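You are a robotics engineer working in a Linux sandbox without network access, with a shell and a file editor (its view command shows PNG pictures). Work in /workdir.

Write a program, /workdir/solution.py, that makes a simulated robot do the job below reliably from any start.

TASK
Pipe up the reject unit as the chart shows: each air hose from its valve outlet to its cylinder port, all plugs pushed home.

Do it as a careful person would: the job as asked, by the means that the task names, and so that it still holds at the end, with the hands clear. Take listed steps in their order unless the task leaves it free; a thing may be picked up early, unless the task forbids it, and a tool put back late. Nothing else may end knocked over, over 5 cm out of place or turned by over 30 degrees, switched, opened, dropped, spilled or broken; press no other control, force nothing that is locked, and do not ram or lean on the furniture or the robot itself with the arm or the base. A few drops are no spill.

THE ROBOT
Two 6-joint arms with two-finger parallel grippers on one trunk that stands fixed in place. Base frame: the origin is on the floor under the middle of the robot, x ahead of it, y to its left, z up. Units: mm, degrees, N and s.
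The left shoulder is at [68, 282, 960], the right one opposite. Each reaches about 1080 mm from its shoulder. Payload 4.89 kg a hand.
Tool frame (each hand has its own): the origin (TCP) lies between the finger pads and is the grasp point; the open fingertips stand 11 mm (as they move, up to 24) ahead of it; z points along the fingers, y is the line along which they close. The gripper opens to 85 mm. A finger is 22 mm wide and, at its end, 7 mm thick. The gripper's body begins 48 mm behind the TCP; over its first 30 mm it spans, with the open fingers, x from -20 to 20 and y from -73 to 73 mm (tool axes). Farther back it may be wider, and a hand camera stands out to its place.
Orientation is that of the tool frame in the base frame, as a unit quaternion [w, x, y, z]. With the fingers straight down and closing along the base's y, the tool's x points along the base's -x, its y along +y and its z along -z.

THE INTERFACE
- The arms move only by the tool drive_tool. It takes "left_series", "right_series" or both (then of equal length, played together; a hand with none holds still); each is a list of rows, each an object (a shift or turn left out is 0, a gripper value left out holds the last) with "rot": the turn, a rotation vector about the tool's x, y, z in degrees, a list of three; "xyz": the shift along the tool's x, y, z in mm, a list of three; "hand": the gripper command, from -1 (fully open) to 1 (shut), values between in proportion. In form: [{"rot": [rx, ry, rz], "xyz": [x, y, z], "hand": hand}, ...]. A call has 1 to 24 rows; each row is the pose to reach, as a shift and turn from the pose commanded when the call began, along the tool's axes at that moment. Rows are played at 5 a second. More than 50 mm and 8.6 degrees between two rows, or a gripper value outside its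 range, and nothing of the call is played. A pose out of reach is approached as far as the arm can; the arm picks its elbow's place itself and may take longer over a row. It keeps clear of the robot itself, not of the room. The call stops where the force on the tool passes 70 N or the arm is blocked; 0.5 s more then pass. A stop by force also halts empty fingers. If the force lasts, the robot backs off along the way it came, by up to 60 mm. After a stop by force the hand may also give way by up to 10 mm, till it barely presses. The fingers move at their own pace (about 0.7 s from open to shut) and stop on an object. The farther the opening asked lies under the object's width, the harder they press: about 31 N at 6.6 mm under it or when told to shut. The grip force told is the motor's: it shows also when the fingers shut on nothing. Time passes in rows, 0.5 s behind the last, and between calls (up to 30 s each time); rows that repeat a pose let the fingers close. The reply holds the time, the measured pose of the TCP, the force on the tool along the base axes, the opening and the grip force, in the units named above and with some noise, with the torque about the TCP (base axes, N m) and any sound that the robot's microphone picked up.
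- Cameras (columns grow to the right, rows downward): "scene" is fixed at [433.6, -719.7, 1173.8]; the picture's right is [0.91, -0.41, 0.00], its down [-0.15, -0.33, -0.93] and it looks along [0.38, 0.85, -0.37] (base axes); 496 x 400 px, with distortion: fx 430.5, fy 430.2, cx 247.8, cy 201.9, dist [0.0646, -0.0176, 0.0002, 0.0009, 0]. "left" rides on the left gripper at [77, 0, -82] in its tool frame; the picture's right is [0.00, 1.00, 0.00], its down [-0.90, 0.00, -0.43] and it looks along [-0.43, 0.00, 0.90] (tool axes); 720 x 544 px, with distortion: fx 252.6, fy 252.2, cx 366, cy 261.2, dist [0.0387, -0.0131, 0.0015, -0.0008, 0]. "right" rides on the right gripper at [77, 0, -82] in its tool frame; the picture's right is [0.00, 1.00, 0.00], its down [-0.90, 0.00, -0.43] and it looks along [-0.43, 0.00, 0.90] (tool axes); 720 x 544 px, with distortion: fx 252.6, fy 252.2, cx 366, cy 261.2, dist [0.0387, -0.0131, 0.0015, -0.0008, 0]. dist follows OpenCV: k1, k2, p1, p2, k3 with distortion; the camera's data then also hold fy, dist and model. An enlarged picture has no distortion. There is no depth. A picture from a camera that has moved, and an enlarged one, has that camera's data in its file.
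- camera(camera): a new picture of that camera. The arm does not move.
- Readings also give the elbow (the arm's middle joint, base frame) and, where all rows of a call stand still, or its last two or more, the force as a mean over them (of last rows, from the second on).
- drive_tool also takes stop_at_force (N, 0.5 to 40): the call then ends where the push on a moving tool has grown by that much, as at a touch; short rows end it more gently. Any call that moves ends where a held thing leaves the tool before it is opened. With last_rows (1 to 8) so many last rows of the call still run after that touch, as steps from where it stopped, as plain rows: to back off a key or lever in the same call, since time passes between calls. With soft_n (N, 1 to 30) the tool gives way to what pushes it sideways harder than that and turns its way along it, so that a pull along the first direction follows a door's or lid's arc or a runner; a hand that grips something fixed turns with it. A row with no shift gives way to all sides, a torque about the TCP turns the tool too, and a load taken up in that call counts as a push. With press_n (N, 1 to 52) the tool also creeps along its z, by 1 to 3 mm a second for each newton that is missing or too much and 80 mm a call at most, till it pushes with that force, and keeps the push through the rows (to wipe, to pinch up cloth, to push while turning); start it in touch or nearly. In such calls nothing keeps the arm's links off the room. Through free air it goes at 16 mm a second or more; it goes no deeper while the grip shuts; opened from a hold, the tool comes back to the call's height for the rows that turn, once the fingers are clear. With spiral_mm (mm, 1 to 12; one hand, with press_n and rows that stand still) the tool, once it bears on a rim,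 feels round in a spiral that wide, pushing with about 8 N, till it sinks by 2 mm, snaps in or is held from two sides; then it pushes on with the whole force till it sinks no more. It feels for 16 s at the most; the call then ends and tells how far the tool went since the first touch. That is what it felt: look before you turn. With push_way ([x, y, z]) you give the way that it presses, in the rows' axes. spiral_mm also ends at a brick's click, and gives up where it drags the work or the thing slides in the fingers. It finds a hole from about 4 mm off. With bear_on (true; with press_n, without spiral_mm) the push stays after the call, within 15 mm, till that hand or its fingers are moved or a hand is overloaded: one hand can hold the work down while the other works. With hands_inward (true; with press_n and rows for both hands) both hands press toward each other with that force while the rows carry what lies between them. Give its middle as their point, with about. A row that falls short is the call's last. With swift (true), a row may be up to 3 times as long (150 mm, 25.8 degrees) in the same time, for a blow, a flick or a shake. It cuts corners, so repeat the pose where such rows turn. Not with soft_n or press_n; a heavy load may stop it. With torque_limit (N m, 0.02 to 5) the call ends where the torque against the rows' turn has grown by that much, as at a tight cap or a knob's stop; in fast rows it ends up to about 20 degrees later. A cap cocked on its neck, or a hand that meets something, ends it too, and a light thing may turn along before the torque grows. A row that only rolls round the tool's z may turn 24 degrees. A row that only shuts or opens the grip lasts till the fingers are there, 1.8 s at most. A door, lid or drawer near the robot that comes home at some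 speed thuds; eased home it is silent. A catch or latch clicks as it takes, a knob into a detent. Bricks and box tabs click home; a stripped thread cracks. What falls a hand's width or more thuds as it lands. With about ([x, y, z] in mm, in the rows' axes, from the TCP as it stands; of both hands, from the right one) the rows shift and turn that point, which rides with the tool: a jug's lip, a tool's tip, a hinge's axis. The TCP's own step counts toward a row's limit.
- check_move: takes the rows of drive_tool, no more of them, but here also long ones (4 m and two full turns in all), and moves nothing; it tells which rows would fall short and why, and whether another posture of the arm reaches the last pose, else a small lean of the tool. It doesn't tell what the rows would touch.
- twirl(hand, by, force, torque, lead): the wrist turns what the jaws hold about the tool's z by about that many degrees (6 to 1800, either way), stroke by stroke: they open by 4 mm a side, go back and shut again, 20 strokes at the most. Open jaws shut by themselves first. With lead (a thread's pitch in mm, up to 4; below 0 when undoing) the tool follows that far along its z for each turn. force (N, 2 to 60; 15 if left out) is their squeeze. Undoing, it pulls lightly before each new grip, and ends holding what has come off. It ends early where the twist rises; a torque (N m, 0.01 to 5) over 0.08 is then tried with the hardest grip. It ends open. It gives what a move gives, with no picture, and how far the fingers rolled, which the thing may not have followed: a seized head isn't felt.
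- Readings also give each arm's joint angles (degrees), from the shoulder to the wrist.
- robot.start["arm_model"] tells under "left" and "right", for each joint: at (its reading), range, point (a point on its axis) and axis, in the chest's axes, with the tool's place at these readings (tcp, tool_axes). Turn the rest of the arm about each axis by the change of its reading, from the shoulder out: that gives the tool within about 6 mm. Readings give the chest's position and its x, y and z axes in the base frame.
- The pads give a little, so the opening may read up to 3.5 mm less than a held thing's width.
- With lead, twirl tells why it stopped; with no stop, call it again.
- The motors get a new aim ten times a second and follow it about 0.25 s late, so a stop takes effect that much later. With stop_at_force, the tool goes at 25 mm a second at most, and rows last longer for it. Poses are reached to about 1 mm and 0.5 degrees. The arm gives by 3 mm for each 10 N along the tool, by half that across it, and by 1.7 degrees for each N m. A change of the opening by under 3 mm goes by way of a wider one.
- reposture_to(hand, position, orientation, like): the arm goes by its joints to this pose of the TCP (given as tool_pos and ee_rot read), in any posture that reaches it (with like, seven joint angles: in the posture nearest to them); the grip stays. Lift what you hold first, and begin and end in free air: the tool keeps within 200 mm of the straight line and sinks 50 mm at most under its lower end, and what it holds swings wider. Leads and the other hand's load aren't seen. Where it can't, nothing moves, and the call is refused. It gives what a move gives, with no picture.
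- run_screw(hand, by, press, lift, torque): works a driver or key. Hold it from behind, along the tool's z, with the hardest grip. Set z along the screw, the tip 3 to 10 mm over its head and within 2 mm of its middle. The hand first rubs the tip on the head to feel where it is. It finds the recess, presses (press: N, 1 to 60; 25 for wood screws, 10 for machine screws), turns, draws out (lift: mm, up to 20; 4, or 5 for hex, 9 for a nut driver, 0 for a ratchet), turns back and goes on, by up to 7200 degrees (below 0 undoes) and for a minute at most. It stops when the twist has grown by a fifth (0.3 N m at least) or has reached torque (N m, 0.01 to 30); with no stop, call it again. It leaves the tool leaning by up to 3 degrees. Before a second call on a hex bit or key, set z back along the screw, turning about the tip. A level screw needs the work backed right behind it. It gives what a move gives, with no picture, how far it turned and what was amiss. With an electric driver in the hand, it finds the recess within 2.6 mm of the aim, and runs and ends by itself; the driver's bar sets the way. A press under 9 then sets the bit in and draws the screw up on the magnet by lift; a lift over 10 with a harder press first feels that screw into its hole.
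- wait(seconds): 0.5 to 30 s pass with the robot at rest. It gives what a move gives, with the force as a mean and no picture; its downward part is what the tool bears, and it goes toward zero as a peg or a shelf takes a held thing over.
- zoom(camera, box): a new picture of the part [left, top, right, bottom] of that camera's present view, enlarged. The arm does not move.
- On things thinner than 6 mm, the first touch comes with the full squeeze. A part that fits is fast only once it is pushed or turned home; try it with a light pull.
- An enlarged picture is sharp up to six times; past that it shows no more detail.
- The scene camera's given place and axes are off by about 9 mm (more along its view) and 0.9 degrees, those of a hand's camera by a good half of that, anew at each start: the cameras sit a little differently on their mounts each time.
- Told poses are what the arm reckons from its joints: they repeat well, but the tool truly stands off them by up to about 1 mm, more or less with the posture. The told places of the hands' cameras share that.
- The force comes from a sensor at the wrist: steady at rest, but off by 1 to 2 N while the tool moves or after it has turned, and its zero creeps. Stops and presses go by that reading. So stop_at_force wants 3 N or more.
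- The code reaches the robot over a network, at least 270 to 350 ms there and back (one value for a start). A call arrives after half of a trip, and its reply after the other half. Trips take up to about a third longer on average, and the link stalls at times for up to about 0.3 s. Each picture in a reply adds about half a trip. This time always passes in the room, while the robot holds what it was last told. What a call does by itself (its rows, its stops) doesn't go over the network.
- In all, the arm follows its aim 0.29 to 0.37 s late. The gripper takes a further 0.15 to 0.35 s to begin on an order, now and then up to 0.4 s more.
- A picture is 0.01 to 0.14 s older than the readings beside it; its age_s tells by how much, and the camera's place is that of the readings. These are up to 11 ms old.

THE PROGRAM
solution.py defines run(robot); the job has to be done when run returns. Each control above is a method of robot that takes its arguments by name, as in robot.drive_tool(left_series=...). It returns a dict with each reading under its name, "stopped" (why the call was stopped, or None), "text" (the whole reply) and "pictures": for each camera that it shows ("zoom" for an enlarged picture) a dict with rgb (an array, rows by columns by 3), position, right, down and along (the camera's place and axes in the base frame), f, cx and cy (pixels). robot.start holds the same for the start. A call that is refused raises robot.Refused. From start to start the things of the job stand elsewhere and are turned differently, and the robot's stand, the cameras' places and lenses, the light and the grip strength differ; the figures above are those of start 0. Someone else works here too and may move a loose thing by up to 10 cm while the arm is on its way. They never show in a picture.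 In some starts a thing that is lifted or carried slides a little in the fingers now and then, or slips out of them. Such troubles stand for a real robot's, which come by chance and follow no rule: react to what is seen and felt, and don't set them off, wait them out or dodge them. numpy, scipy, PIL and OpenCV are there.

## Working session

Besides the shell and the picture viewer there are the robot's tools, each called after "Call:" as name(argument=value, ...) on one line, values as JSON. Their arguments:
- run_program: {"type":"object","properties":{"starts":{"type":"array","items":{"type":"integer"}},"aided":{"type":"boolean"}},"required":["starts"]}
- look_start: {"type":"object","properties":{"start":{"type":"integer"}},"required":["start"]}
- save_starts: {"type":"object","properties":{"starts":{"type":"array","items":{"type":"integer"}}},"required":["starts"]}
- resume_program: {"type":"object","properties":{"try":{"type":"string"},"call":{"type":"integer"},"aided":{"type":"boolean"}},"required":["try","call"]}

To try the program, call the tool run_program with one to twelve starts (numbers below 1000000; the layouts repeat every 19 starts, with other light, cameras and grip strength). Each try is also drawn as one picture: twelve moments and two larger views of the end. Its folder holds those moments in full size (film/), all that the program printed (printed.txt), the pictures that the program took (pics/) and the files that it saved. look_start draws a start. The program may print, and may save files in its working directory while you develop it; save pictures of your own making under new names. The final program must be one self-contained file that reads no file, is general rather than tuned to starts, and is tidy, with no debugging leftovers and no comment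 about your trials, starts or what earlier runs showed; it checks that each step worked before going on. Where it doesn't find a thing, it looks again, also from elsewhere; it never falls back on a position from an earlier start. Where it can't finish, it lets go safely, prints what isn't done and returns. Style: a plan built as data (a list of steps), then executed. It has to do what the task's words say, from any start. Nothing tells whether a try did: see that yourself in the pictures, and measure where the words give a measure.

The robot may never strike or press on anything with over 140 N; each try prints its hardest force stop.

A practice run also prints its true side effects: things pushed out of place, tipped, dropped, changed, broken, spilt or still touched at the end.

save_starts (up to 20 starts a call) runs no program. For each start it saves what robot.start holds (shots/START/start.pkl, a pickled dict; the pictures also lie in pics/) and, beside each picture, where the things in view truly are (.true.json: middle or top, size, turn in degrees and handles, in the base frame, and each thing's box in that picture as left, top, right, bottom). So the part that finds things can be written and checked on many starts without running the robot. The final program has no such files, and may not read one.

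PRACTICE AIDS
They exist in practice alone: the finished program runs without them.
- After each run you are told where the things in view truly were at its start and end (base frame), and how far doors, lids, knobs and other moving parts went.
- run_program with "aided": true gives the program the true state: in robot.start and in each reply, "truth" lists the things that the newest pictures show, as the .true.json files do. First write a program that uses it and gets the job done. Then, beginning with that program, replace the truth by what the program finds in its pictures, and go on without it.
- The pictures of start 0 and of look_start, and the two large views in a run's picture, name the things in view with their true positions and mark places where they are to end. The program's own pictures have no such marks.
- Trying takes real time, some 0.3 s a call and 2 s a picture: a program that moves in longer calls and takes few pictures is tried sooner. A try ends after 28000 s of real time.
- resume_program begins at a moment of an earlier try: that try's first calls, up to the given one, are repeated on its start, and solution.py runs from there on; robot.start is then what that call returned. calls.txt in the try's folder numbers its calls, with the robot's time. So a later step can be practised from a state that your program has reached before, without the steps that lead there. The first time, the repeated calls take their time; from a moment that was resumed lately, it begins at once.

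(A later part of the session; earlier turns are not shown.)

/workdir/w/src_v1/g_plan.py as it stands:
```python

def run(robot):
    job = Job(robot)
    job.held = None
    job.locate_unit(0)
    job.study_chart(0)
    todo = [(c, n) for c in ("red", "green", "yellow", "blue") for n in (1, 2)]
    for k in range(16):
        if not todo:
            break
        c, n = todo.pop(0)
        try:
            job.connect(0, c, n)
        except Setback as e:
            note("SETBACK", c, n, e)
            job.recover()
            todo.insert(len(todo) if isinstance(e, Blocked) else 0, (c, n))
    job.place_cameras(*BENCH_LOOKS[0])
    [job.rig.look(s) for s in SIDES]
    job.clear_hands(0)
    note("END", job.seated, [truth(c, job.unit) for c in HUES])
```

View /workdir/w/m.png

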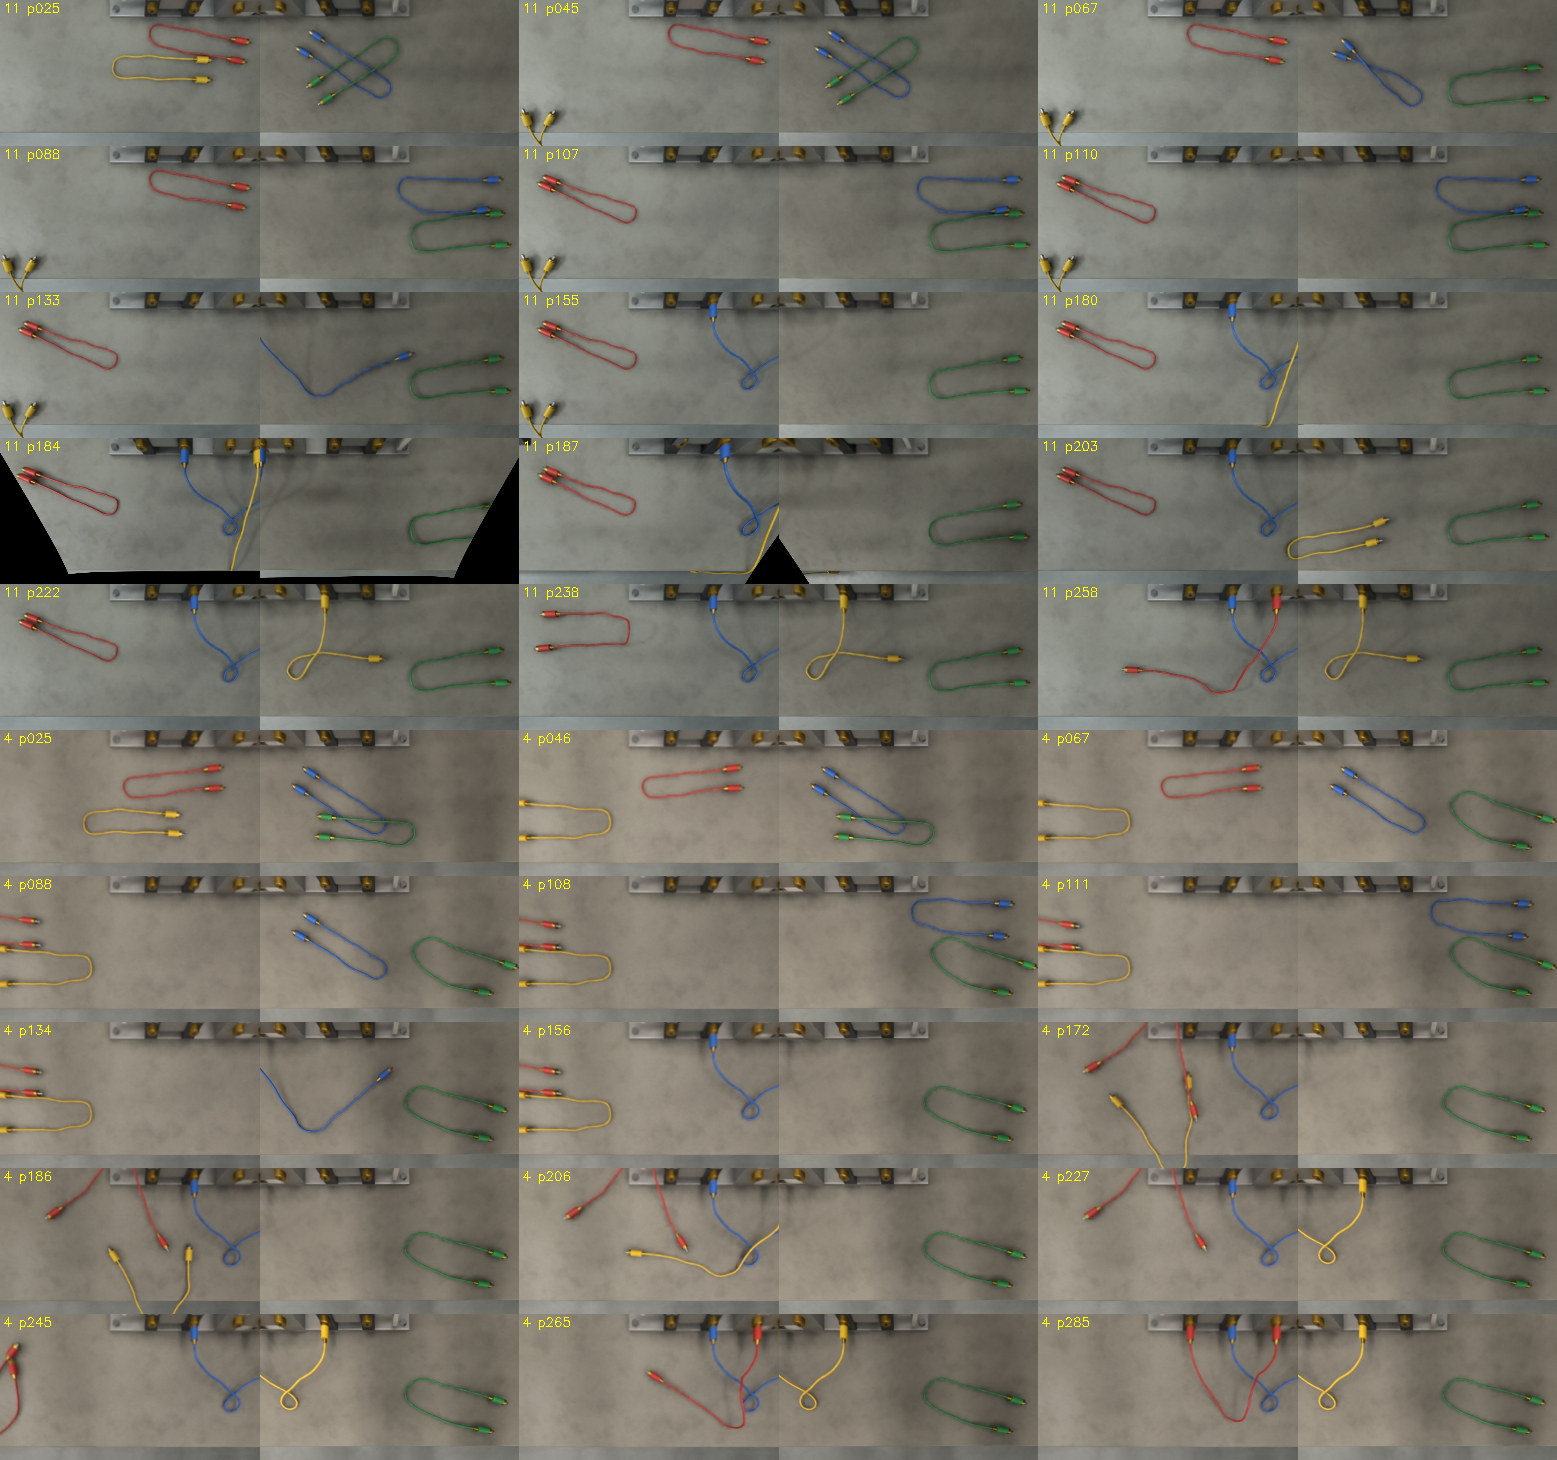

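```bash
cd /workdir; wc -l src/*.py; cat src/a_head.py src/b_motion.py
```

```text
  115 src/a_head.py
  132 src/b_motion.py
  260 src/c_view.py
  160 src/d_plug.py
   83 src/e_grip.py
  419 src/f_job.py
   55 src/g_plan.py
   44 src/z_dev.py
 1268 total
"""Pipe up the reject unit: every air hose from its valve outlet to its cylinder port.

Lengths are in mm, angles in degrees, places in the robot's base frame.
A hand's pose is [x, y, z, heading, tilt]: the fingers point down, lean by `tilt` towards `heading`
and close across it, with the hand's camera behind them.
A plug's pose is [x, y, z, heading, pitch]: the middle of its barrel and the way its pin points.
"""
import itertools
from dataclasses import dataclass
from typing import Callable

import cv2
import numpy as np
from scipy.optimize import least_squares, linear_sum_assignment
from scipy.spatial import cKDTree
from scipy.spatial.transform import Rotation

SIDES = {"left": 1, "right": -1}
UP = np.array([0.0, 0.0, 1.0])

# The unit, measured from the middle of the row of its port faces.
PORT_PLACES = np.array([240.0, 160.0, 75.0, 25.0, -25.0, -75.0, -160.0, -240.0])
OUTLETS = (2, 3, 4, 5)
CYLINDERS = ((0, 1), (6, 7))
UNIT_HALF_LENGTH = 335.0
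PORT_HEIGHT = 48.0
PORT_RADIUS = 10.5
PORT_LENGTH = 12.0
BORE_RADIUS = 3.9

# A plug, measured from the middle of its barrel.
PLUG_RADIUS = 7.0
BARREL = 14.0
PLUG_END = 23.0
HOSE_RADIUS = 2.3
HALF_HOSE = 200.0

# Hues (middle, half width); brass falls in the same band as the yellow hose.
HUES = {"red": (355, 23), "yellow": (48, 30), "green": (125, 45), "blue": (217, 35)}
BRASS = "yellow"

# The hand.
FULL_GAP = 85.0
FINGERTIP = 24.0
FINGER_HALF_WIDTH = 11.0
CAMERA_ON_HAND = np.array([77.0, 0.0, -82.0])
APPROACH_GAPS = (28.0, 20.0)

# Heights over the bench: of an empty hand under way, and of a plug that is carried.
CLEAR_HEIGHT = 150.0
CARRY_HEIGHT = 80.0

# The bench before the unit: how far to each side it is cleared for the work, the depths of the two lanes in which
# hoses wait beside that, how far out their plugs lie, and the depth of a connected hose's bend.
WORK_ZONE = 270.0
LANES = (-45.0, -150.0)
LANE_END = 535.0
BEND_DEPTH = -205.0

# Plugging in: the gap from which a plug is felt into its port, the pushes (N) that are tried in turn,
# and how far a plug may seem to stand out when it is home.
STAND_OFF = 10.0
PUSHES = (15.0, 21.0)
FLUSH = 0.9

# Where the cameras look from: (x, y, heading, tilt) while the unit is not yet found,
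# then (depth, along, height, heading, tilt) before the unit, and (hand, depth, along, height) for the chart.
SEARCH_LOOKS = ((520, 140, 0, 30), (600, 160, 0, 35), (450, 220, 0, 22), (520, 240, 25, 30))
MEASURING_LOOKS = ((-150, 250, 180, -40, 25), (-140, 130, 210, 40, 15), (-180, 140, 150, 0, 42))
BENCH_LOOKS = ((-175, 265, 335, 0, 0), (-150, 135, 280, 0, 0), (-220, 400, 300, 0, 5))
PORT_LOOK = (-40, 135, 235, 0, 15)
CHART_LOOKS = (("left", -60, 0, 400), ("right", -60, 0, 400), ("left", -110, 70, 450), ("right", -110, -70, 450))


class Setback(Exception):
    """A step did not work out; the message says what was seen or felt."""


class Blocked(Setback):
    """The fingers cannot get round a thing where it lies."""


# ---------------------------------------------------------------- geometry

def wrap(angle):
    return (angle + 180.0) % 360.0 - 180.0


def direction(heading, pitch=0.0):
    h, p = np.radians([heading, pitch])
    return np.array([np.cos(h) * np.cos(p), np.sin(h) * np.cos(p), np.sin(p)])


def heading_of(way):
    return float(np.degrees(np.arctan2(way[1], way[0])))


def turn(rotation_vector):
    return cv2.Rodrigues(np.radians(np.asarray(rotation_vector, float)))[0]


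def hand_axes(pose):
    across, along = direction(pose[3] + 90), direction(pose[3], pose[4] - 90)
    return np.column_stack([np.cross(across, along), across, along])


def shifted(pose, shift):
    return np.r_[pose[:3] + shift, pose[3:]]


def pose_for_camera(place, heading, tilt):
    """The hand's pose that puts its camera at `place`."""
    pose = np.r_[place, heading, tilt]
    return shifted(pose, -hand_axes(pose) @ CAMERA_ON_HAND)


# ---------------------------------------------------------------- the robot

class Rig:
    """The robot's two hands and their cameras."""

    def __init__(self, robot):
        self.robot = robot
        self.reply = robot.start
        self.mounts = {side: np.zeros(6) for side in SIDES}
        self.headings = {side: 0.0 for side in SIDES}
        self.snaps = 0
        self.camera_axes = {side: self.axes(side).T @ camera_axes(robot.start["pictures"][side]) for side in SIDES}

    def read(self, side, name):
        return np.array(self.reply[f"{side}_{name}"], float)

    def axes(self, side):
        return Rotation.from_quat(np.roll(self.read(side, "ee_rot"), -1)).as_matrix()

    def pose(self, side):
        _, across, along = self.axes(side).T
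        heading = np.degrees(np.arctan2(-across[0], across[1]))
        heading = self.headings[side] + wrap(heading - self.headings[side])
        tilt = np.degrees(np.arctan2(along @ direction(heading), -along[2]))
        return np.r_[self.read(side, "tool_pos"), heading, tilt]

    def drive(self, series, **options):
        """One call of drive_tool with rows by side; tells why it stopped, if it did."""
        self.reply = self.robot.drive_tool(**{f"{s}_series": rows for s, rows in series.items()}, **options)
        self.headings = {side: self.pose(side)[3] for side in SIDES}
        self.snaps += "snap" in str(self.reply.get("heard"))
        return self.reply["stopped"]

    def move(self, routes, gaps=None, pace=45.0, **options):
        """Lead hands through their lists of poses at `pace` mm a row; tells why it stopped, if it did."""
        tracks = {}
        for side, route in routes.items():
            poses = np.array([self.pose(side), *route])
            legs = np.diff(poses, axis=0)
            cost = np.maximum(np.linalg.norm(legs[:, :3], axis=1) / pace, np.linalg.norm(legs[:, 3:], axis=1) / 7.2)
            tracks[side] = poses, np.r_[0, np.cumsum(cost + 1e-6)]
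        rows_needed = int(np.ceil(max(clock[-1] for _, clock in tracks.values())))
        speeds = np.r_[0.3, 0.7, np.ones(rows_needed - 2), 0.7, 0.3] if rows_needed > 2 else np.ones(rows_needed)
        shares = np.cumsum(speeds) / speeds.sum()
        for part in np.array_split(shares, int(np.ceil(len(shares) / 24))):
            series = {}
            for side, (poses, clock) in tracks.items():
                origin, axes = self.read(side, "tool_pos"), self.axes(side)
                series[side] = []
                for share in part:
                    aim = np.array([np.interp(share * clock[-1], clock, column) for column in poses.T])
                    row = {"xyz": ((aim[:3] - origin) @ axes).tolist(),
                           "rot": Rotation.from_matrix(axes.T @ hand_axes(aim)).as_rotvec(degrees=True).tolist()}
                    if gaps and side in gaps:
                        row["hand"] = 1 - 2 * gaps[side] / FULL_GAP
                    series[side].append(row)
            stopped = self.drive(series, **options)
            if stopped:
                return stopped
        return None

    def travel(self, routes, gaps=None, pace=45.0):
        """A move through free air, which has to arrive."""
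        stopped = self.move(routes, gaps, pace)
        if stopped:
            raise Setback(f"a move was cut short: {stopped}")
        for side, route in routes.items():
            miss = self.pose(side) - route[-1]
            if np.linalg.norm(miss[:3]) > 4 or np.abs(miss[3:]).max() > 3:
                raise Setback(f"the {side} hand did not get to its place")

    def feel(self, side, shift, force=4.0):
        """Move slowly until the hand touches something; tells whether it did."""
        return bool(self.move({side: [shifted(self.pose(side), shift)]}, pace=2.0, stop_at_force=force))

    def press(self, side, way, force, **options):
        """Push along a way with a force; tells whether the hand has come up against something firm."""
        rows = [{"xyz": [0, 0, 0]}] * 16
        self.drive({side: rows}, press_n=force, push_way=(way @ self.axes(side)).tolist(), **options)
        return -self.read(side, "force") @ way > force - 2

    def set_gap(self, side, gap):
        """Open or shut the fingers; gives the gap at which they came to rest."""
        self.drive({side: [{"hand": 1 - 2 * gap / FULL_GAP}]})
        return float(self.read(side, "finger_gap"))

    def look(self, side):
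        return View(self.robot.camera(camera=side)["pictures"][side], side, self.mounts[side])

    def look_at(self, side, point, radius):
        """An enlarged view of what lies within `radius` of a point."""
        whole, axes = self.robot.start["pictures"][side], self.axes(side)
        place = self.read(side, "tool_pos") + axes @ CAMERA_ON_HAND
        local = (point - place) @ axes @ self.camera_axes[side]
        size = np.array(np.shape(whole["rgb"])[1::-1])
        half = size / 2 * np.clip(2 * whole["f"] * radius / local[2] / size[1], 1 / 6, 0.9)
        middle = np.clip(whole["f"] * local[:2] / local[2] + (whole["cx"], whole["cy"]), half, size - half)
        return self.enlarge(side, middle - half, middle + half)

    def enlarge(self, side, first, last):
        reply = self.robot.zoom(camera=side, box=[int(edge) for edge in (*first, *last)])
        return View(reply["pictures"]["zoom"], side, self.mounts[side])

    def reaches(self, side, pose):
        """Whether the arm, in the posture it started in, gets to a pose with some travel left in each joint."""
        model = self.robot.start["arm_model"][side]
        limits = np.array(model["range"], float)
        joints = limits[:, 1] > limits[:, 0]
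        at, points, axes = (np.array(model[key], float)[joints] for key in ("at", "point", "axis"))
        chest = np.array(self.robot.start["chest axes"], float)
        place, facing = chest @ (pose[:3] - self.robot.start["chest position"]), chest @ hand_axes(pose)
        change = np.zeros(len(at))
        change[-1] = pose[3] * np.sign(axes[-1, 2])
        for _ in range(25):
            rotation, shift, hinges = np.eye(3), np.zeros(3), []
            for point, axis, angle in zip(points, axes, change):
                hinges.append((rotation @ point + shift, rotation @ axis))
                rotation = rotation @ turn(axis * angle)
                shift = hinges[-1][0] - rotation @ point
            tcp, (pivots, ways) = rotation @ model["tcp"] + shift, np.swapaxes(hinges, 0, 1)
            twist = cv2.Rodrigues(facing @ np.array(model["tool_axes"]) @ rotation.T)[0].ravel()
            error = np.r_[(place - tcp) / 500, twist]
            if np.linalg.norm(error) < 2e-3:
                spare = np.array([10, 10, 18, 10, 10, 4])
                return bool(np.all(np.abs(at + change - limits[joints].mean(axis=1))
                                   < np.ptp(limits[joints], axis=1) / 2 - spare))
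            jacobian = np.hstack([np.cross(ways, tcp - pivots) / 500, ways]).T
            step = np.linalg.solve(jacobian.T @ jacobian + 1e-3 * np.eye(len(at)), jacobian.T @ error)
            change += np.degrees(step) * min(1.0, 0.4 / np.abs(step).max())
        return False
```

```bash
cd /workdir; cat src/f_job.py src/g_plan.py
```

```text
# ---------------------------------------------------------------- the job

class Job:
    """What is known of the bench, and the actions that the plan's steps call."""

    def __init__(self, robot):
        self.rig = Rig(robot)
        self.unit = None
        self.chart = {}
        self.map = None
        self.held = None
        self.seated = set()
        self.doubtful = set()
        self.bench_felt = {side: [] for side in SIDES}

    # ---- getting about

    def bench(self, side):
        """The bench's height as this hand reckons it."""
        return float(np.median([self.unit.bench, *self.bench_felt[side], *self.bench_felt[side]]))

    def parked(self, side):
        return np.r_[self.unit.point(-230, 480 * SIDES[side], 320), self.unit.heading, 0.0]

    def route_over(self, side, pose):
        """A way to a pose that keeps over the unit and the hoses."""
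        here, clear = self.rig.pose(side), self.unit.bench + CLEAR_HEIGHT
        return [shifted(end, UP * (clear - end[2])) for end in (here, pose) if end[2] < clear] + [pose]

    def go(self, side, pose, gap):
        """Take one empty hand to a pose and the other out of its way."""
        other = next(name for name in SIDES if name != side)
        self.rig.travel({side: self.route_over(side, pose), other: self.route_over(other, self.parked(other))},
                        {side: gap})

    def place_cameras(self, depth, along, height, heading, tilt):
        """Put the left camera at this place before the unit and the right one at its mirror image."""
        self.rig.travel({side: self.route_over(side, pose_for_camera(self.unit.point(depth, along * sign, height),
                                                                     self.unit.heading + heading * sign, tilt))
                         for side, sign in SIDES.items()}, dict.fromkeys(SIDES, FULL_GAP))

    def clear_hands(self, attempt):
        self.rig.travel({side: self.route_over(side, shifted(self.parked(side), 20 * attempt * UP)) for side in SIDES})

    # ---- looking

    def locate_unit(self, attempt):
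        """Find the row of ports from afar, then measure it and the cameras' mounts from close by."""
        rig = self.rig
        ahead, aside, heading, tilt = SEARCH_LOOKS[attempt % len(SEARCH_LOOKS)]
        height = rig.robot.start["chest position"][2] + 130
        rig.travel({side: [pose_for_camera([ahead, aside * sign, height], heading * sign, tilt)]
                    for side, sign in SIDES.items()}, dict.fromkeys(SIDES, FULL_GAP))
        views = [rig.enlarge(side, (110, 0), (610, 378)) for side in SIDES]
        self.unit = find_unit(views)
        if self.unit is None:
            raise Setback("the row of ports is not in sight")
        for look in MEASURING_LOOKS:
            self.place_cameras(*look)
            views += [rig.look(side) for side in SIDES]
        unit, mounts, bores = calibrate(views, self.unit)
        note("unit", unit.origin, unit.heading, mounts, bores)  #DEV
        if min(bores.values()) < 10:
            raise Setback("too few of the ports' bores were seen")
        self.unit, rig.mounts = unit, mounts

    def study_chart(self, attempt):
        """Read the labels on the unit, then the chart behind it."""
        rig, unit = self.rig, self.unit
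        self.place_cameras(-220, 135, 170 + 25 * attempt, 0, 50)
        labels = read_labels({side: rig.look_at(side, unit.point(15, 135 * sign, 60), 115)
                              for side, sign in SIDES.items()}, unit)
        side, depth, along, height = CHART_LOOKS[attempt % len(CHART_LOOKS)]
        self.go(side, pose_for_camera(unit.point(depth, along, height), unit.heading, 42), FULL_GAP)
        whole = rig.look(side)
        ends = np.vstack([ends for _, ends in chart_bars(whole, unit)])
        margin = np.ptp(ends, axis=0) * (0.95, 0.4)
        first, last = (np.clip(corner, 0, whole.size) for corner in (ends.min(0) - margin, ends.max(0) + margin))
        self.chart = read_chart(rig.enlarge(side, first, last), unit, labels)
        note("chart", self.chart)  #DEV

    def map_bench(self, look):
        self.place_cameras(*look)
        self.map = BenchMap([self.rig.look(side) for side in SIDES], self.unit, self.seated)
        return self.map

    def find_plugs(self, colour, attempt):
        """A hose's loose plugs, looked for from elsewhere while none shows."""
        for look in np.roll(BENCH_LOOKS, -(attempt // 3), axis=0):
            plugs = self.map_bench(look).plugs(colour)
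            note("survey", colour, [np.r_[self.unit.local(p[:3])[:2], p[3]].round(0) for p in plugs], truth(colour, self.unit))  #DEV
            if plugs:
                return plugs[:2]
        return []

    def look_down(self, grip, radius):
        """Bring the grip's hand over its target, and map what lies there."""
        self.go(grip.side, pose_above(self.unit, grip.target, grip.pose[3]), grip.gap)
        return BenchMap([self.rig.look_at(grip.side, grip.target[:3], radius)], self.unit, self.seated)

    # ---- picking up

    def grips(self, seen, target, part, sides=tuple(SIDES)):
        """The grips on a plug or a piece of hose in the map `seen` that touch nothing else."""
        clutter, found = seen.clutter(target, part.outline), []
        rooms = {gap: room_from_clutter(clutter, target, gap) for gap in APPROACH_GAPS}
        for side, (rank, tilt) in itertools.product(sides, enumerate(part.tilts)):
            for heading in hand_headings(target[3]):
                pose = pose_on_bench(target[:3] - direction(heading), self.bench(side), heading, tilt)
                options = [(rooms[gap] + min(room, 12) / 2 + 0.6 * gap, gap) for gap in APPROACH_GAPS
                           if rooms[gap] > -1 and (room := room_from_unit(self.unit, self.seated, pose, gap)) > 2]
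                on_the_way = (pose, shifted(pose, 130 * UP), pose_above(self.unit, target, heading))
                if options and all(self.rig.reaches(side, place) for place in on_the_way):
                    merit, gap = max(options)
                    own_half = SIDES[side] * (target[1] - 100 * direction(heading)[1])
                    found.append(Grip(side, pose, target, gap, merit - 1.5 * rank + np.clip(own_half, -100, 100) / 30))
                    break
        return found

    def before_port(self, grip, port, distance=STAND_OFF):
        """The hand's pose with the held plug's pin this far in front of a port."""
        return grip.pose_for(self.unit.ports[port] - (PLUG_END + distance) * self.unit.inward, self.unit.heading)

    def serves(self, grip, port):
        """Whether a plug in this grip can be pushed into a port."""
        pose = pose_on_bench(self.unit.ports[port], self.unit.origin[2], self.unit.heading, grip.pose[4])
        return SIDES[grip.side] * PORT_PLACES[port] > -200 and self.rig.reaches(grip.side, pose)

    def best_grip(self, seen, plugs, port, sides=tuple(SIDES)):
        """The best grip on any of these plugs, by far preferring one that can go straight on to the port."""
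        grips = [grip for plug in plugs for grip in self.grips(seen, plug, PLUG, sides)]
        if not grips:
            raise Blocked("no plug of it is seen lying free")
        return max(grips, key=lambda grip: grip.merit + 30 * self.serves(grip, port))

    def pick_plug(self, colour, plugs, port):
        """Choose one of these plugs, look at it from close by and take it."""
        rough = self.best_grip(self.map, plugs, port)
        rig, side = self.rig, rough.side
        close = self.look_down(rough, 75)
        plugs = [plug for plug in close.plugs(colour) if np.linalg.norm(plug[:2] - rough.target[:2]) < 22]
        if not plugs:
            raise Setback("the plug is no longer where it was seen")
        grip = self.best_grip(close, plugs, port, [side])
        rig.travel({side: self.route_over(side, shifted(grip.pose, 45 * UP))}, {side: grip.gap})
        near = rig.look_at(side, grip.target[:3], 45)
        plug, _, _ = fit_plug([*close.views, near], colour, grip.target, np.array([5, 5, 5, 10, 5]), close.fixtures)
        _, fill, _ = fit_plug([near], colour, plug, np.full(5, 1e-3), close.fixtures)
        note("pick", side, "tilt", grip.pose[4], "gap", grip.gap, "merit", round(grip.merit, 1), "fill", round(fill, 2), "top", versus(colour, grip.target), "both", versus(colour, plug))  #DEV
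        if fill < 0.7 or np.linalg.norm(plug[:2] - grip.target[:2]) > 4:
            raise Setback("the plug moved while the hand came down")
        raised = plug[2] - self.unit.bench - PLUG_RADIUS
        self.close_on(grip, PLUG, raised if raised > 3.5 else 0.0)

    def first_grip(self, seen, stretches, sides):
        """The best grip on the first of these pieces of hose that lies free."""
        for stretch in stretches:
            if grips := self.grips(seen, stretch, HOSE, sides):
                return max(grips, key=lambda grip: grip.merit)
        raise Blocked("no piece of the hose is seen lying free")

    def pick_hose(self, colour, cost, sides=tuple(SIDES)):
        """Take a hose by the free piece of it that has the least cost."""
        rough = self.first_grip(self.map, sorted(self.map.stretches(colour), key=cost), sides)
        close = self.look_down(rough, 110)
        near = [stretch for stretch in close.stretches(colour) if np.linalg.norm(stretch[:2] - rough.target[:2]) < 75]
        grip = self.first_grip(close, sorted(near, key=cost), [rough.side])
        note("hose", colour, grip.side, self.unit.local(grip.target[:3])[:2], grip.pose[3:], grip.gap, round(grip.merit))  #DEV
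        self.rig.travel({grip.side: self.route_over(grip.side, shifted(grip.pose, 45 * UP))}, {grip.side: grip.gap})
        self.close_on(grip, HOSE, 0.0)

    def close_on(self, grip, part, raised):
        """Lower the fingers round a thing that lies `raised` over the bench and shut them on it."""
        rig, side = self.rig, grip.side
        rig.travel({side: [shifted(grip.pose, (raised + 16) * UP)]}, pace=15)
        touched = rig.feel(side, -(16 if raised else 20) * UP)
        early = rig.pose(side)[2] - grip.pose[2] - raised
        if early > 3.2:
            raise Blocked(f"the fingers came down on something {early:.0f} mm too soon")
        if touched and not raised:
            self.bench_felt[side].append(self.bench(side) + early)
        if touched:
            rig.move({side: [shifted(grip.pose, (raised + early + 0.8) * UP)]})
        gap = rig.set_gap(side, 0)
        note("touch", touched, round(early, 1), "raised", round(raised, 1), "gap", gap, rig.read(side, "grip_force"))  #DEV
        if not part.widths[0] < gap < part.widths[1]:
            rig.set_gap(side, grip.gap)
            raise Setback(f"the fingers shut to {gap:.1f} mm")
        grip.pose = rig.pose(side)
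        across = direction(grip.pose[3] + 90)
        place = grip.target[:3] - across * ((grip.target[:3] - grip.pose[:3]) @ across)
        grip.target = np.r_[place[:2], self.bench(side) + raised + PLUG_RADIUS, grip.pose[3], 0.0]
        self.held = grip

    def release(self):
        """Open the fingers and draw them up and away."""
        side, self.held = self.held.side, None
        self.rig.set_gap(side, 26)
        pose = self.rig.pose(side)
        self.rig.travel({side: [shifted(pose, -45 * hand_axes(pose)[:, 2])]}, pace=20)

    # ---- carrying

    def carry_to_port(self, port):
        """Take the held plug in an arch over the hoses and down before a port; the rest of its hose trails."""
        unit, grip = self.unit, self.held
        (depth, start, _), end = unit.local(grip.target[:3]), PORT_PLACES[port]
        top = CARRY_HEIGHT + 0.25 * abs(end - start)
        arch = ((np.clip(depth, -130, -60), 0.3, top), (-70, 0.6, top), (-50, 1.0, CARRY_HEIGHT))
        route = [grip.pose_for(unit.point(back, start + share * (end - start), height), grip.pose[3] * (1 - share))
                 for back, share, height in arch]
        self.rig.travel({grip.side: [shifted(grip.pose, 60 * UP), *route, self.before_port(grip, port)]}, pace=20)

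    def way_down(self, place, heading, length, hand_heading):
        """The hand's poses that lay a plug, hanging `length` from the fingers, at a place with this heading."""
        way = length * direction(heading)
        points = [place + 0.15 * way + (length + CARRY_HEIGHT) * UP,
                  *(place - back * way + (up * length + 16) * UP for back, up in ((0.05, 0.95), (0.65, 0.6), (1, 0)))]
        return [np.r_[self.held.pose_for(point, hand_heading)[:4], 0.0 if length > 150 else self.held.pose[4]]
                for point in points]

    def lay_down(self, lift_over, way_down):
        """Lift the held thing till it hangs over a place, take it down the given way and let go."""
        rig, side = self.rig, self.held.side
        here, (depth, along, _) = rig.pose(side), self.unit.local(lift_over)
        rise = np.r_[self.unit.point(np.clip(depth, -150, -90), along, 0)[:2], way_down[0][2]] - here[:3]
        way_up = [shifted(here, 25 * UP), shifted(here, rise * (0.3, 0.3, 0.6)), shifted(here, rise)]
        route = [pose for pose in (*way_up, *way_down) if rig.reaches(side, pose)]
        note("route", len(route))  #DEV
        rig.travel({side: route}, pace=22)
        if rig.read(side, "finger_gap") > HOSE.widths[1]:
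            rig.feel(side, -16 * UP)
        self.release()

    def other_hoses(self, colour):
        return np.vstack([self.map.hose(name) for name in HUES if name != colour])

    def lay_ready(self, colour, port, plugs, length=0.0):
        """Lay the plug that is held, or hangs `length` from the fingers, on a clear place near its port."""
        grip, unit = self.held, self.unit
        anchors = [PORT_PLACES[end] for end in self.chart[colour] if end in self.seated]
        taken = [unit.point(depth, PORT_PLACES[end], PLUG_RADIUS) for end in self.seated for depth in (-30, -60, -90)]
        obstacles = cKDTree(np.vstack([self.other_hoses(colour), *taken, *(plug[:3] for plug in plugs), unit.origin]))
        goal = PORT_PLACES[port] if anchors else unit.local(grip.target[:3])[1] / 2
        options = []
        for depth, along in itertools.product((-60, -85, -110, -135), range(-330, 331, 15)):
            if all(110 < np.hypot(depth, along - anchor) < 270 for anchor in anchors):
                place = unit.point(depth, along, PLUG_RADIUS)
                heading = heading_of((depth - BEND_DEPTH, along - anchors[0])) if anchors else unit.heading
                merit = min(obstacles.query(place)[0], 60) - abs(along - goal) / 6 - abs(depth + 85) / 10
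                options.append((merit, place, heading))
        for _, place, heading in sorted(options, key=lambda option: -option[0]):
            way_down = self.way_down(place, heading, length, heading)
            if (all(self.rig.reaches(grip.side, pose) for pose in way_down)
                    and room_from_unit(unit, self.seated, way_down[-1], max(APPROACH_GAPS)) > 6):
                note("lay", unit.local(place), heading, length)  #DEV
                return self.lay_down(grip.target[:3], way_down)
        raise Setback("there is no clear place for the plug")

    # ---- making room

    def stow(self, colour, plugs):
        """Lift a loose hose by its middle and lay it in a free lane beside the unit, its plugs pointing outward."""
        unit, hose = self.unit, self.map.hose(colour)
        if not len(hose):
            raise Setback(f"the {colour} hose is not in sight")
        depth, along, _ = unit.local(hose.mean(axis=0))
        side, sign = ("left", 1) if along > 0 else ("right", -1)
        ends = np.array([plug[:3] for plug in plugs] or [unit.point(depth, 0, PLUG_RADIUS)])
        others = unit.local(self.other_hoses(colour))
        others = others[sign * others[:, 1] > LANE_END - HALF_HOSE - 25]
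        lane = min(LANES, key=lambda lane: abs(depth - lane) + np.sum(np.abs(others[:, 0] - lane) < 50))
        self.pick_hose(colour, lambda stretch: abs(stretch[3]) / 8 - np.linalg.norm(ends - stretch[:3], axis=1).min(),
                       [side])
        hand_heading = sign * 90 + np.copysign(90, wrap(self.held.pose[3] - heading_of(ends.mean(axis=0)
                                                                                       - self.held.target[:3])))
        note("stow", colour, round(depth), round(along), lane, hand_heading)  #DEV
        place = unit.point(lane, sign * LANE_END, PLUG_RADIUS)
        self.lay_down(ends.mean(axis=0), self.way_down(place, sign * 90, HALF_HOSE, hand_heading))

    def make_room(self, attempt):
        """Stow the loose hoses that lie before the ports, the outermost first."""
        for _ in range(2 * len(self.chart)):
            self.map_bench(BENCH_LOOKS[attempt // 3])
            note("room", [truth(c, self.unit) for c in HUES])  #DEV
            spans = {colour: np.abs(self.unit.local(self.map.hose(colour))[:, 1])
                     for colour, ports in self.chart.items() if self.seated.isdisjoint(ports)}
            waiting = sorted((colour for colour, span in spans.items() if np.sum(span < WORK_ZONE) > 40),
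                             key=lambda colour: -spans[colour].mean())
            if not waiting:
                return
            colour = waiting[attempt // 2 % len(waiting)]
            self.stow(colour, self.map.plugs(colour)[:2])
        raise Setback("a hose still lies before the ports")

    def free_plug(self, colour, port, plugs):
        """Bring the first of these plugs, or one that is hidden, into the open by the hose behind it."""
        unit = self.unit
        plug = plugs[0] if plugs else np.r_[unit.point(-20, PORT_PLACES[port], PLUG_RADIUS), unit.heading, 0.0]

        def cost(stretch):
            to_plug, along = plug[:3] - stretch[:3], unit.local(stretch[:3])[1]
            risky = (any(abs(along - PORT_PLACES[end]) < 22 for end in self.seated)
                     or not self.map.lies_flat(colour, stretch[:3]))
            return (np.linalg.norm(to_plug - 55 * direction(plug[3])) + 2 * abs(wrap(heading_of(to_plug) - stretch[3]))
                    + 150 * risky)

        self.pick_hose(colour, cost)
        self.lay_ready(colour, port, plugs, min(np.linalg.norm(plug[:3] - self.held.target[:3]), 140))

    # ---- plugging in

    def press_in(self):
        """Push the held plug towards the unit until it goes no farther; tells whether it came to a stop."""
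        firm = any(self.rig.press(self.held.side, self.unit.inward, force) for force in PUSHES)
        note("press", self.rig.read(self.held.side, "force"), self.rig.pose(self.held.side)[:3], firm, self.rig.snaps)  #DEV
        ease_off = -4 * self.unit.inward @ self.rig.axes(self.held.side)
        self.rig.drive({self.held.side: [{"xyz": ease_off.tolist()}]})
        return firm and self.rig.read(self.held.side, "finger_gap") > PLUG.widths[0]

    def push_home(self, port):
        """Feel the held plug into a port, and push until it has snapped in and goes no farther."""
        rig, side, inward = self.rig, self.held.side, self.unit.inward
        if rig.read(side, "finger_gap") < PLUG.widths[0]:
            raise Setback("the plug is no longer between the fingers")
        snaps = rig.snaps
        self.doubtful.add(port)
        snap("port", self, port)  #DEV
        rig.feel(side, (STAND_OFF + 16) * inward)
        note("felt", rig.pose(side)[:3] - self.before_port(self.held, port, -9)[:3])  #DEV
        firm = self.press_in()
        if rig.snaps == snaps:
            rig.press(side, inward, PUSHES[-1], spiral_mm=6)
            note("spiral", rig.pose(side)[:3] - self.before_port(self.held, port, -9)[:3], rig.reply["stopped"])  #DEV
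            firm = self.press_in()
        if rig.snaps == snaps or not firm:
            rig.travel({side: [shifted(rig.pose(side), -(STAND_OFF + 14) * inward)]}, pace=5)
            raise Setback("the plug did not snap into its port")
        self.doubtful.remove(port)
        self.seated.add(port)
        self.release()

    def shortfalls(self, colours):
        """For ports with the colours due in them: how far each such plug stands out of its port, if there is one."""
        unit = self.unit
        self.place_cameras(*PORT_LOOK)
        found = {}
        for side, sign in SIDES.items():
            ports = [port for port in colours if PORT_PLACES[port] * sign > 0]
            if not ports:
                continue
            seen = BenchMap([self.rig.look_at(side, unit.point(-20, 135 * sign, PORT_HEIGHT), 105)], unit, ())
            found.update({port: seen.shortfall(colours[port], port) for port in ports})
        note("shortfalls", {p: v and round(v, 1) for p, v in sorted(found.items())})  #DEV
        return {port: shortfall for port, shortfall in found.items() if shortfall is not None}

    def press_again(self, port, shortfall):
        """Take hold of a plug that already sits in its port, and push it home."""
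        side, plug = "left" if PORT_PLACES[port] > 0 else "right", seated_plug(self.unit, port)
        pose = pose_on_bench(plug[:3] - (shortfall + 1) * self.unit.inward, self.bench(side), plug[3], PLUG.tilts[0])
        grip = Grip(side, pose, plug, max(APPROACH_GAPS), 0.0)
        self.go(side, shifted(pose, 80 * UP), grip.gap)
        self.close_on(grip, PLUG, PORT_HEIGHT - PLUG_RADIUS)
        if not self.press_in():
            raise Setback("the plug did not come to a stop in its port")
        self.seated.add(port)
        self.release()

    def leading_first(self, plugs):
        """A stowed hose's two plugs, first the one behind which the other will trail; None if it lies otherwise."""
        for first, second in itertools.permutations(plugs, 2):
            along = self.unit.local(second[:3])[1]
            outward = np.sign(along) * (direction(first[3] + 90) + direction(second[3] + 90))
            if abs(along) > WORK_ZONE - 30 and 10 < np.sign(along) * second[3] and (second - first)[:3] @ outward > 0:
                return [first, second]
        return None

    def plug_in(self, attempt, colour, port):
        """See to it that a plug of this hose is home in this port."""
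        if port in self.doubtful:
            self.doubtful.remove(port)
            for shortfall in self.shortfalls({port: colour}).values():
                self.press_again(port, shortfall)
        for shifts in range(4):
            if port in self.seated:
                return
            plugs = self.find_plugs(colour, attempt)
            in_order = self.leading_first(plugs)
            if self.seated.isdisjoint(self.chart[colour]) and not in_order and not shifts:
                self.stow(colour, plugs)
                continue
            try:
                self.pick_plug(colour, in_order[:1] if in_order and shifts < 2 else plugs, port)
            except Blocked as blocked:  #DEV
                note("blocked", blocked)  #DEV
            #FINAL except Blocked:
                self.free_plug(colour, port, in_order or plugs)
                continue
            if self.serves(self.held, port):
                self.carry_to_port(port)
                return self.push_home(port)
            self.lay_ready(colour, port, plugs)
        raise Setback("no plug of it could be gripped")

    def inspect(self, attempt):
        """Look at every plug that was pushed home; one that is missing or stands out has to be done again."""
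        found = self.shortfalls({port: colour for colour, ports in self.chart.items() for port in ports})
        self.doubtful |= {port for port in self.seated if found.get(port, np.inf) > FLUSH}
        self.seated -= self.doubtful

    def let_go(self):
        """After a setback: lay what is still held on the bench below the hand, and open the fingers."""
        if self.held and self.rig.read(self.held.side, "finger_gap") > HOSE.widths[0]:
            pose = self.rig.pose(self.held.side)
            place = self.unit.point(-95, self.unit.local(pose[:3])[1], PLUG_RADIUS)
            self.lay_down(place, self.way_down(place, pose[3], 0.0, pose[3]))
        elif self.held:
            self.release()


# ---------------------------------------------------------------- the plan

@dataclass(frozen=True)
class Step:
    """An action of the job with its arguments; it checks its own outcome and may be tried `tries` times."""
    title: str
    action: Callable
    arguments: tuple = ()
    tries: int = 4


FIRST_STEPS = [Step("find the unit", Job.locate_unit), Step("read the chart", Job.study_chart)]
LAST_STEPS = [Step("take the hands clear", Job.clear_hands)]
ROUNDS = 3


def piping_plan(chart):
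    """The steps that pipe the unit up; hoses to the inner cylinder ports go first, so that none is shut in."""
    order = sorted(chart, key=lambda colour: (abs(PORT_PLACES[chart[colour][1]]), chart[colour][1]))
    return [Step("lay the hoses out beside the unit", Job.make_room, tries=6),
            *(Step(f"plug the {colour} hose into its {end}", Job.plug_in, (colour, port), tries=6)
              for colour in order for end, port in zip(("valve outlet", "cylinder port"), chart[colour])),
            Step("check that all plugs are home", Job.inspect)]


def execute(job, plan):
    """Carry out the steps in their order; gives the titles of those that did not work out."""
    mishaps, undone = (Setback, job.rig.robot.Refused), []
    for step in plan:
        for attempt in range(step.tries):
            try:
                job.let_go()
                step.action(job, attempt, *step.arguments)
                break
            except mishaps as mishap:
                print(f"{step.title}: {mishap}")
                note("SETBACK", step.title, mishap)  #DEV
        else:
            undone.append(step.title)
    return undone


def run(robot):
    job = Job(robot)
    undone = execute(job, FIRST_STEPS)
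    if not undone:
        plan = piping_plan(job.chart)
        for _ in range(ROUNDS):
            execute(job, plan)
            if len(job.seated) == len(PORT_PLACES):
                break
    execute(job, LAST_STEPS)
    note("END", job.seated, job.doubtful)  #DEV
```

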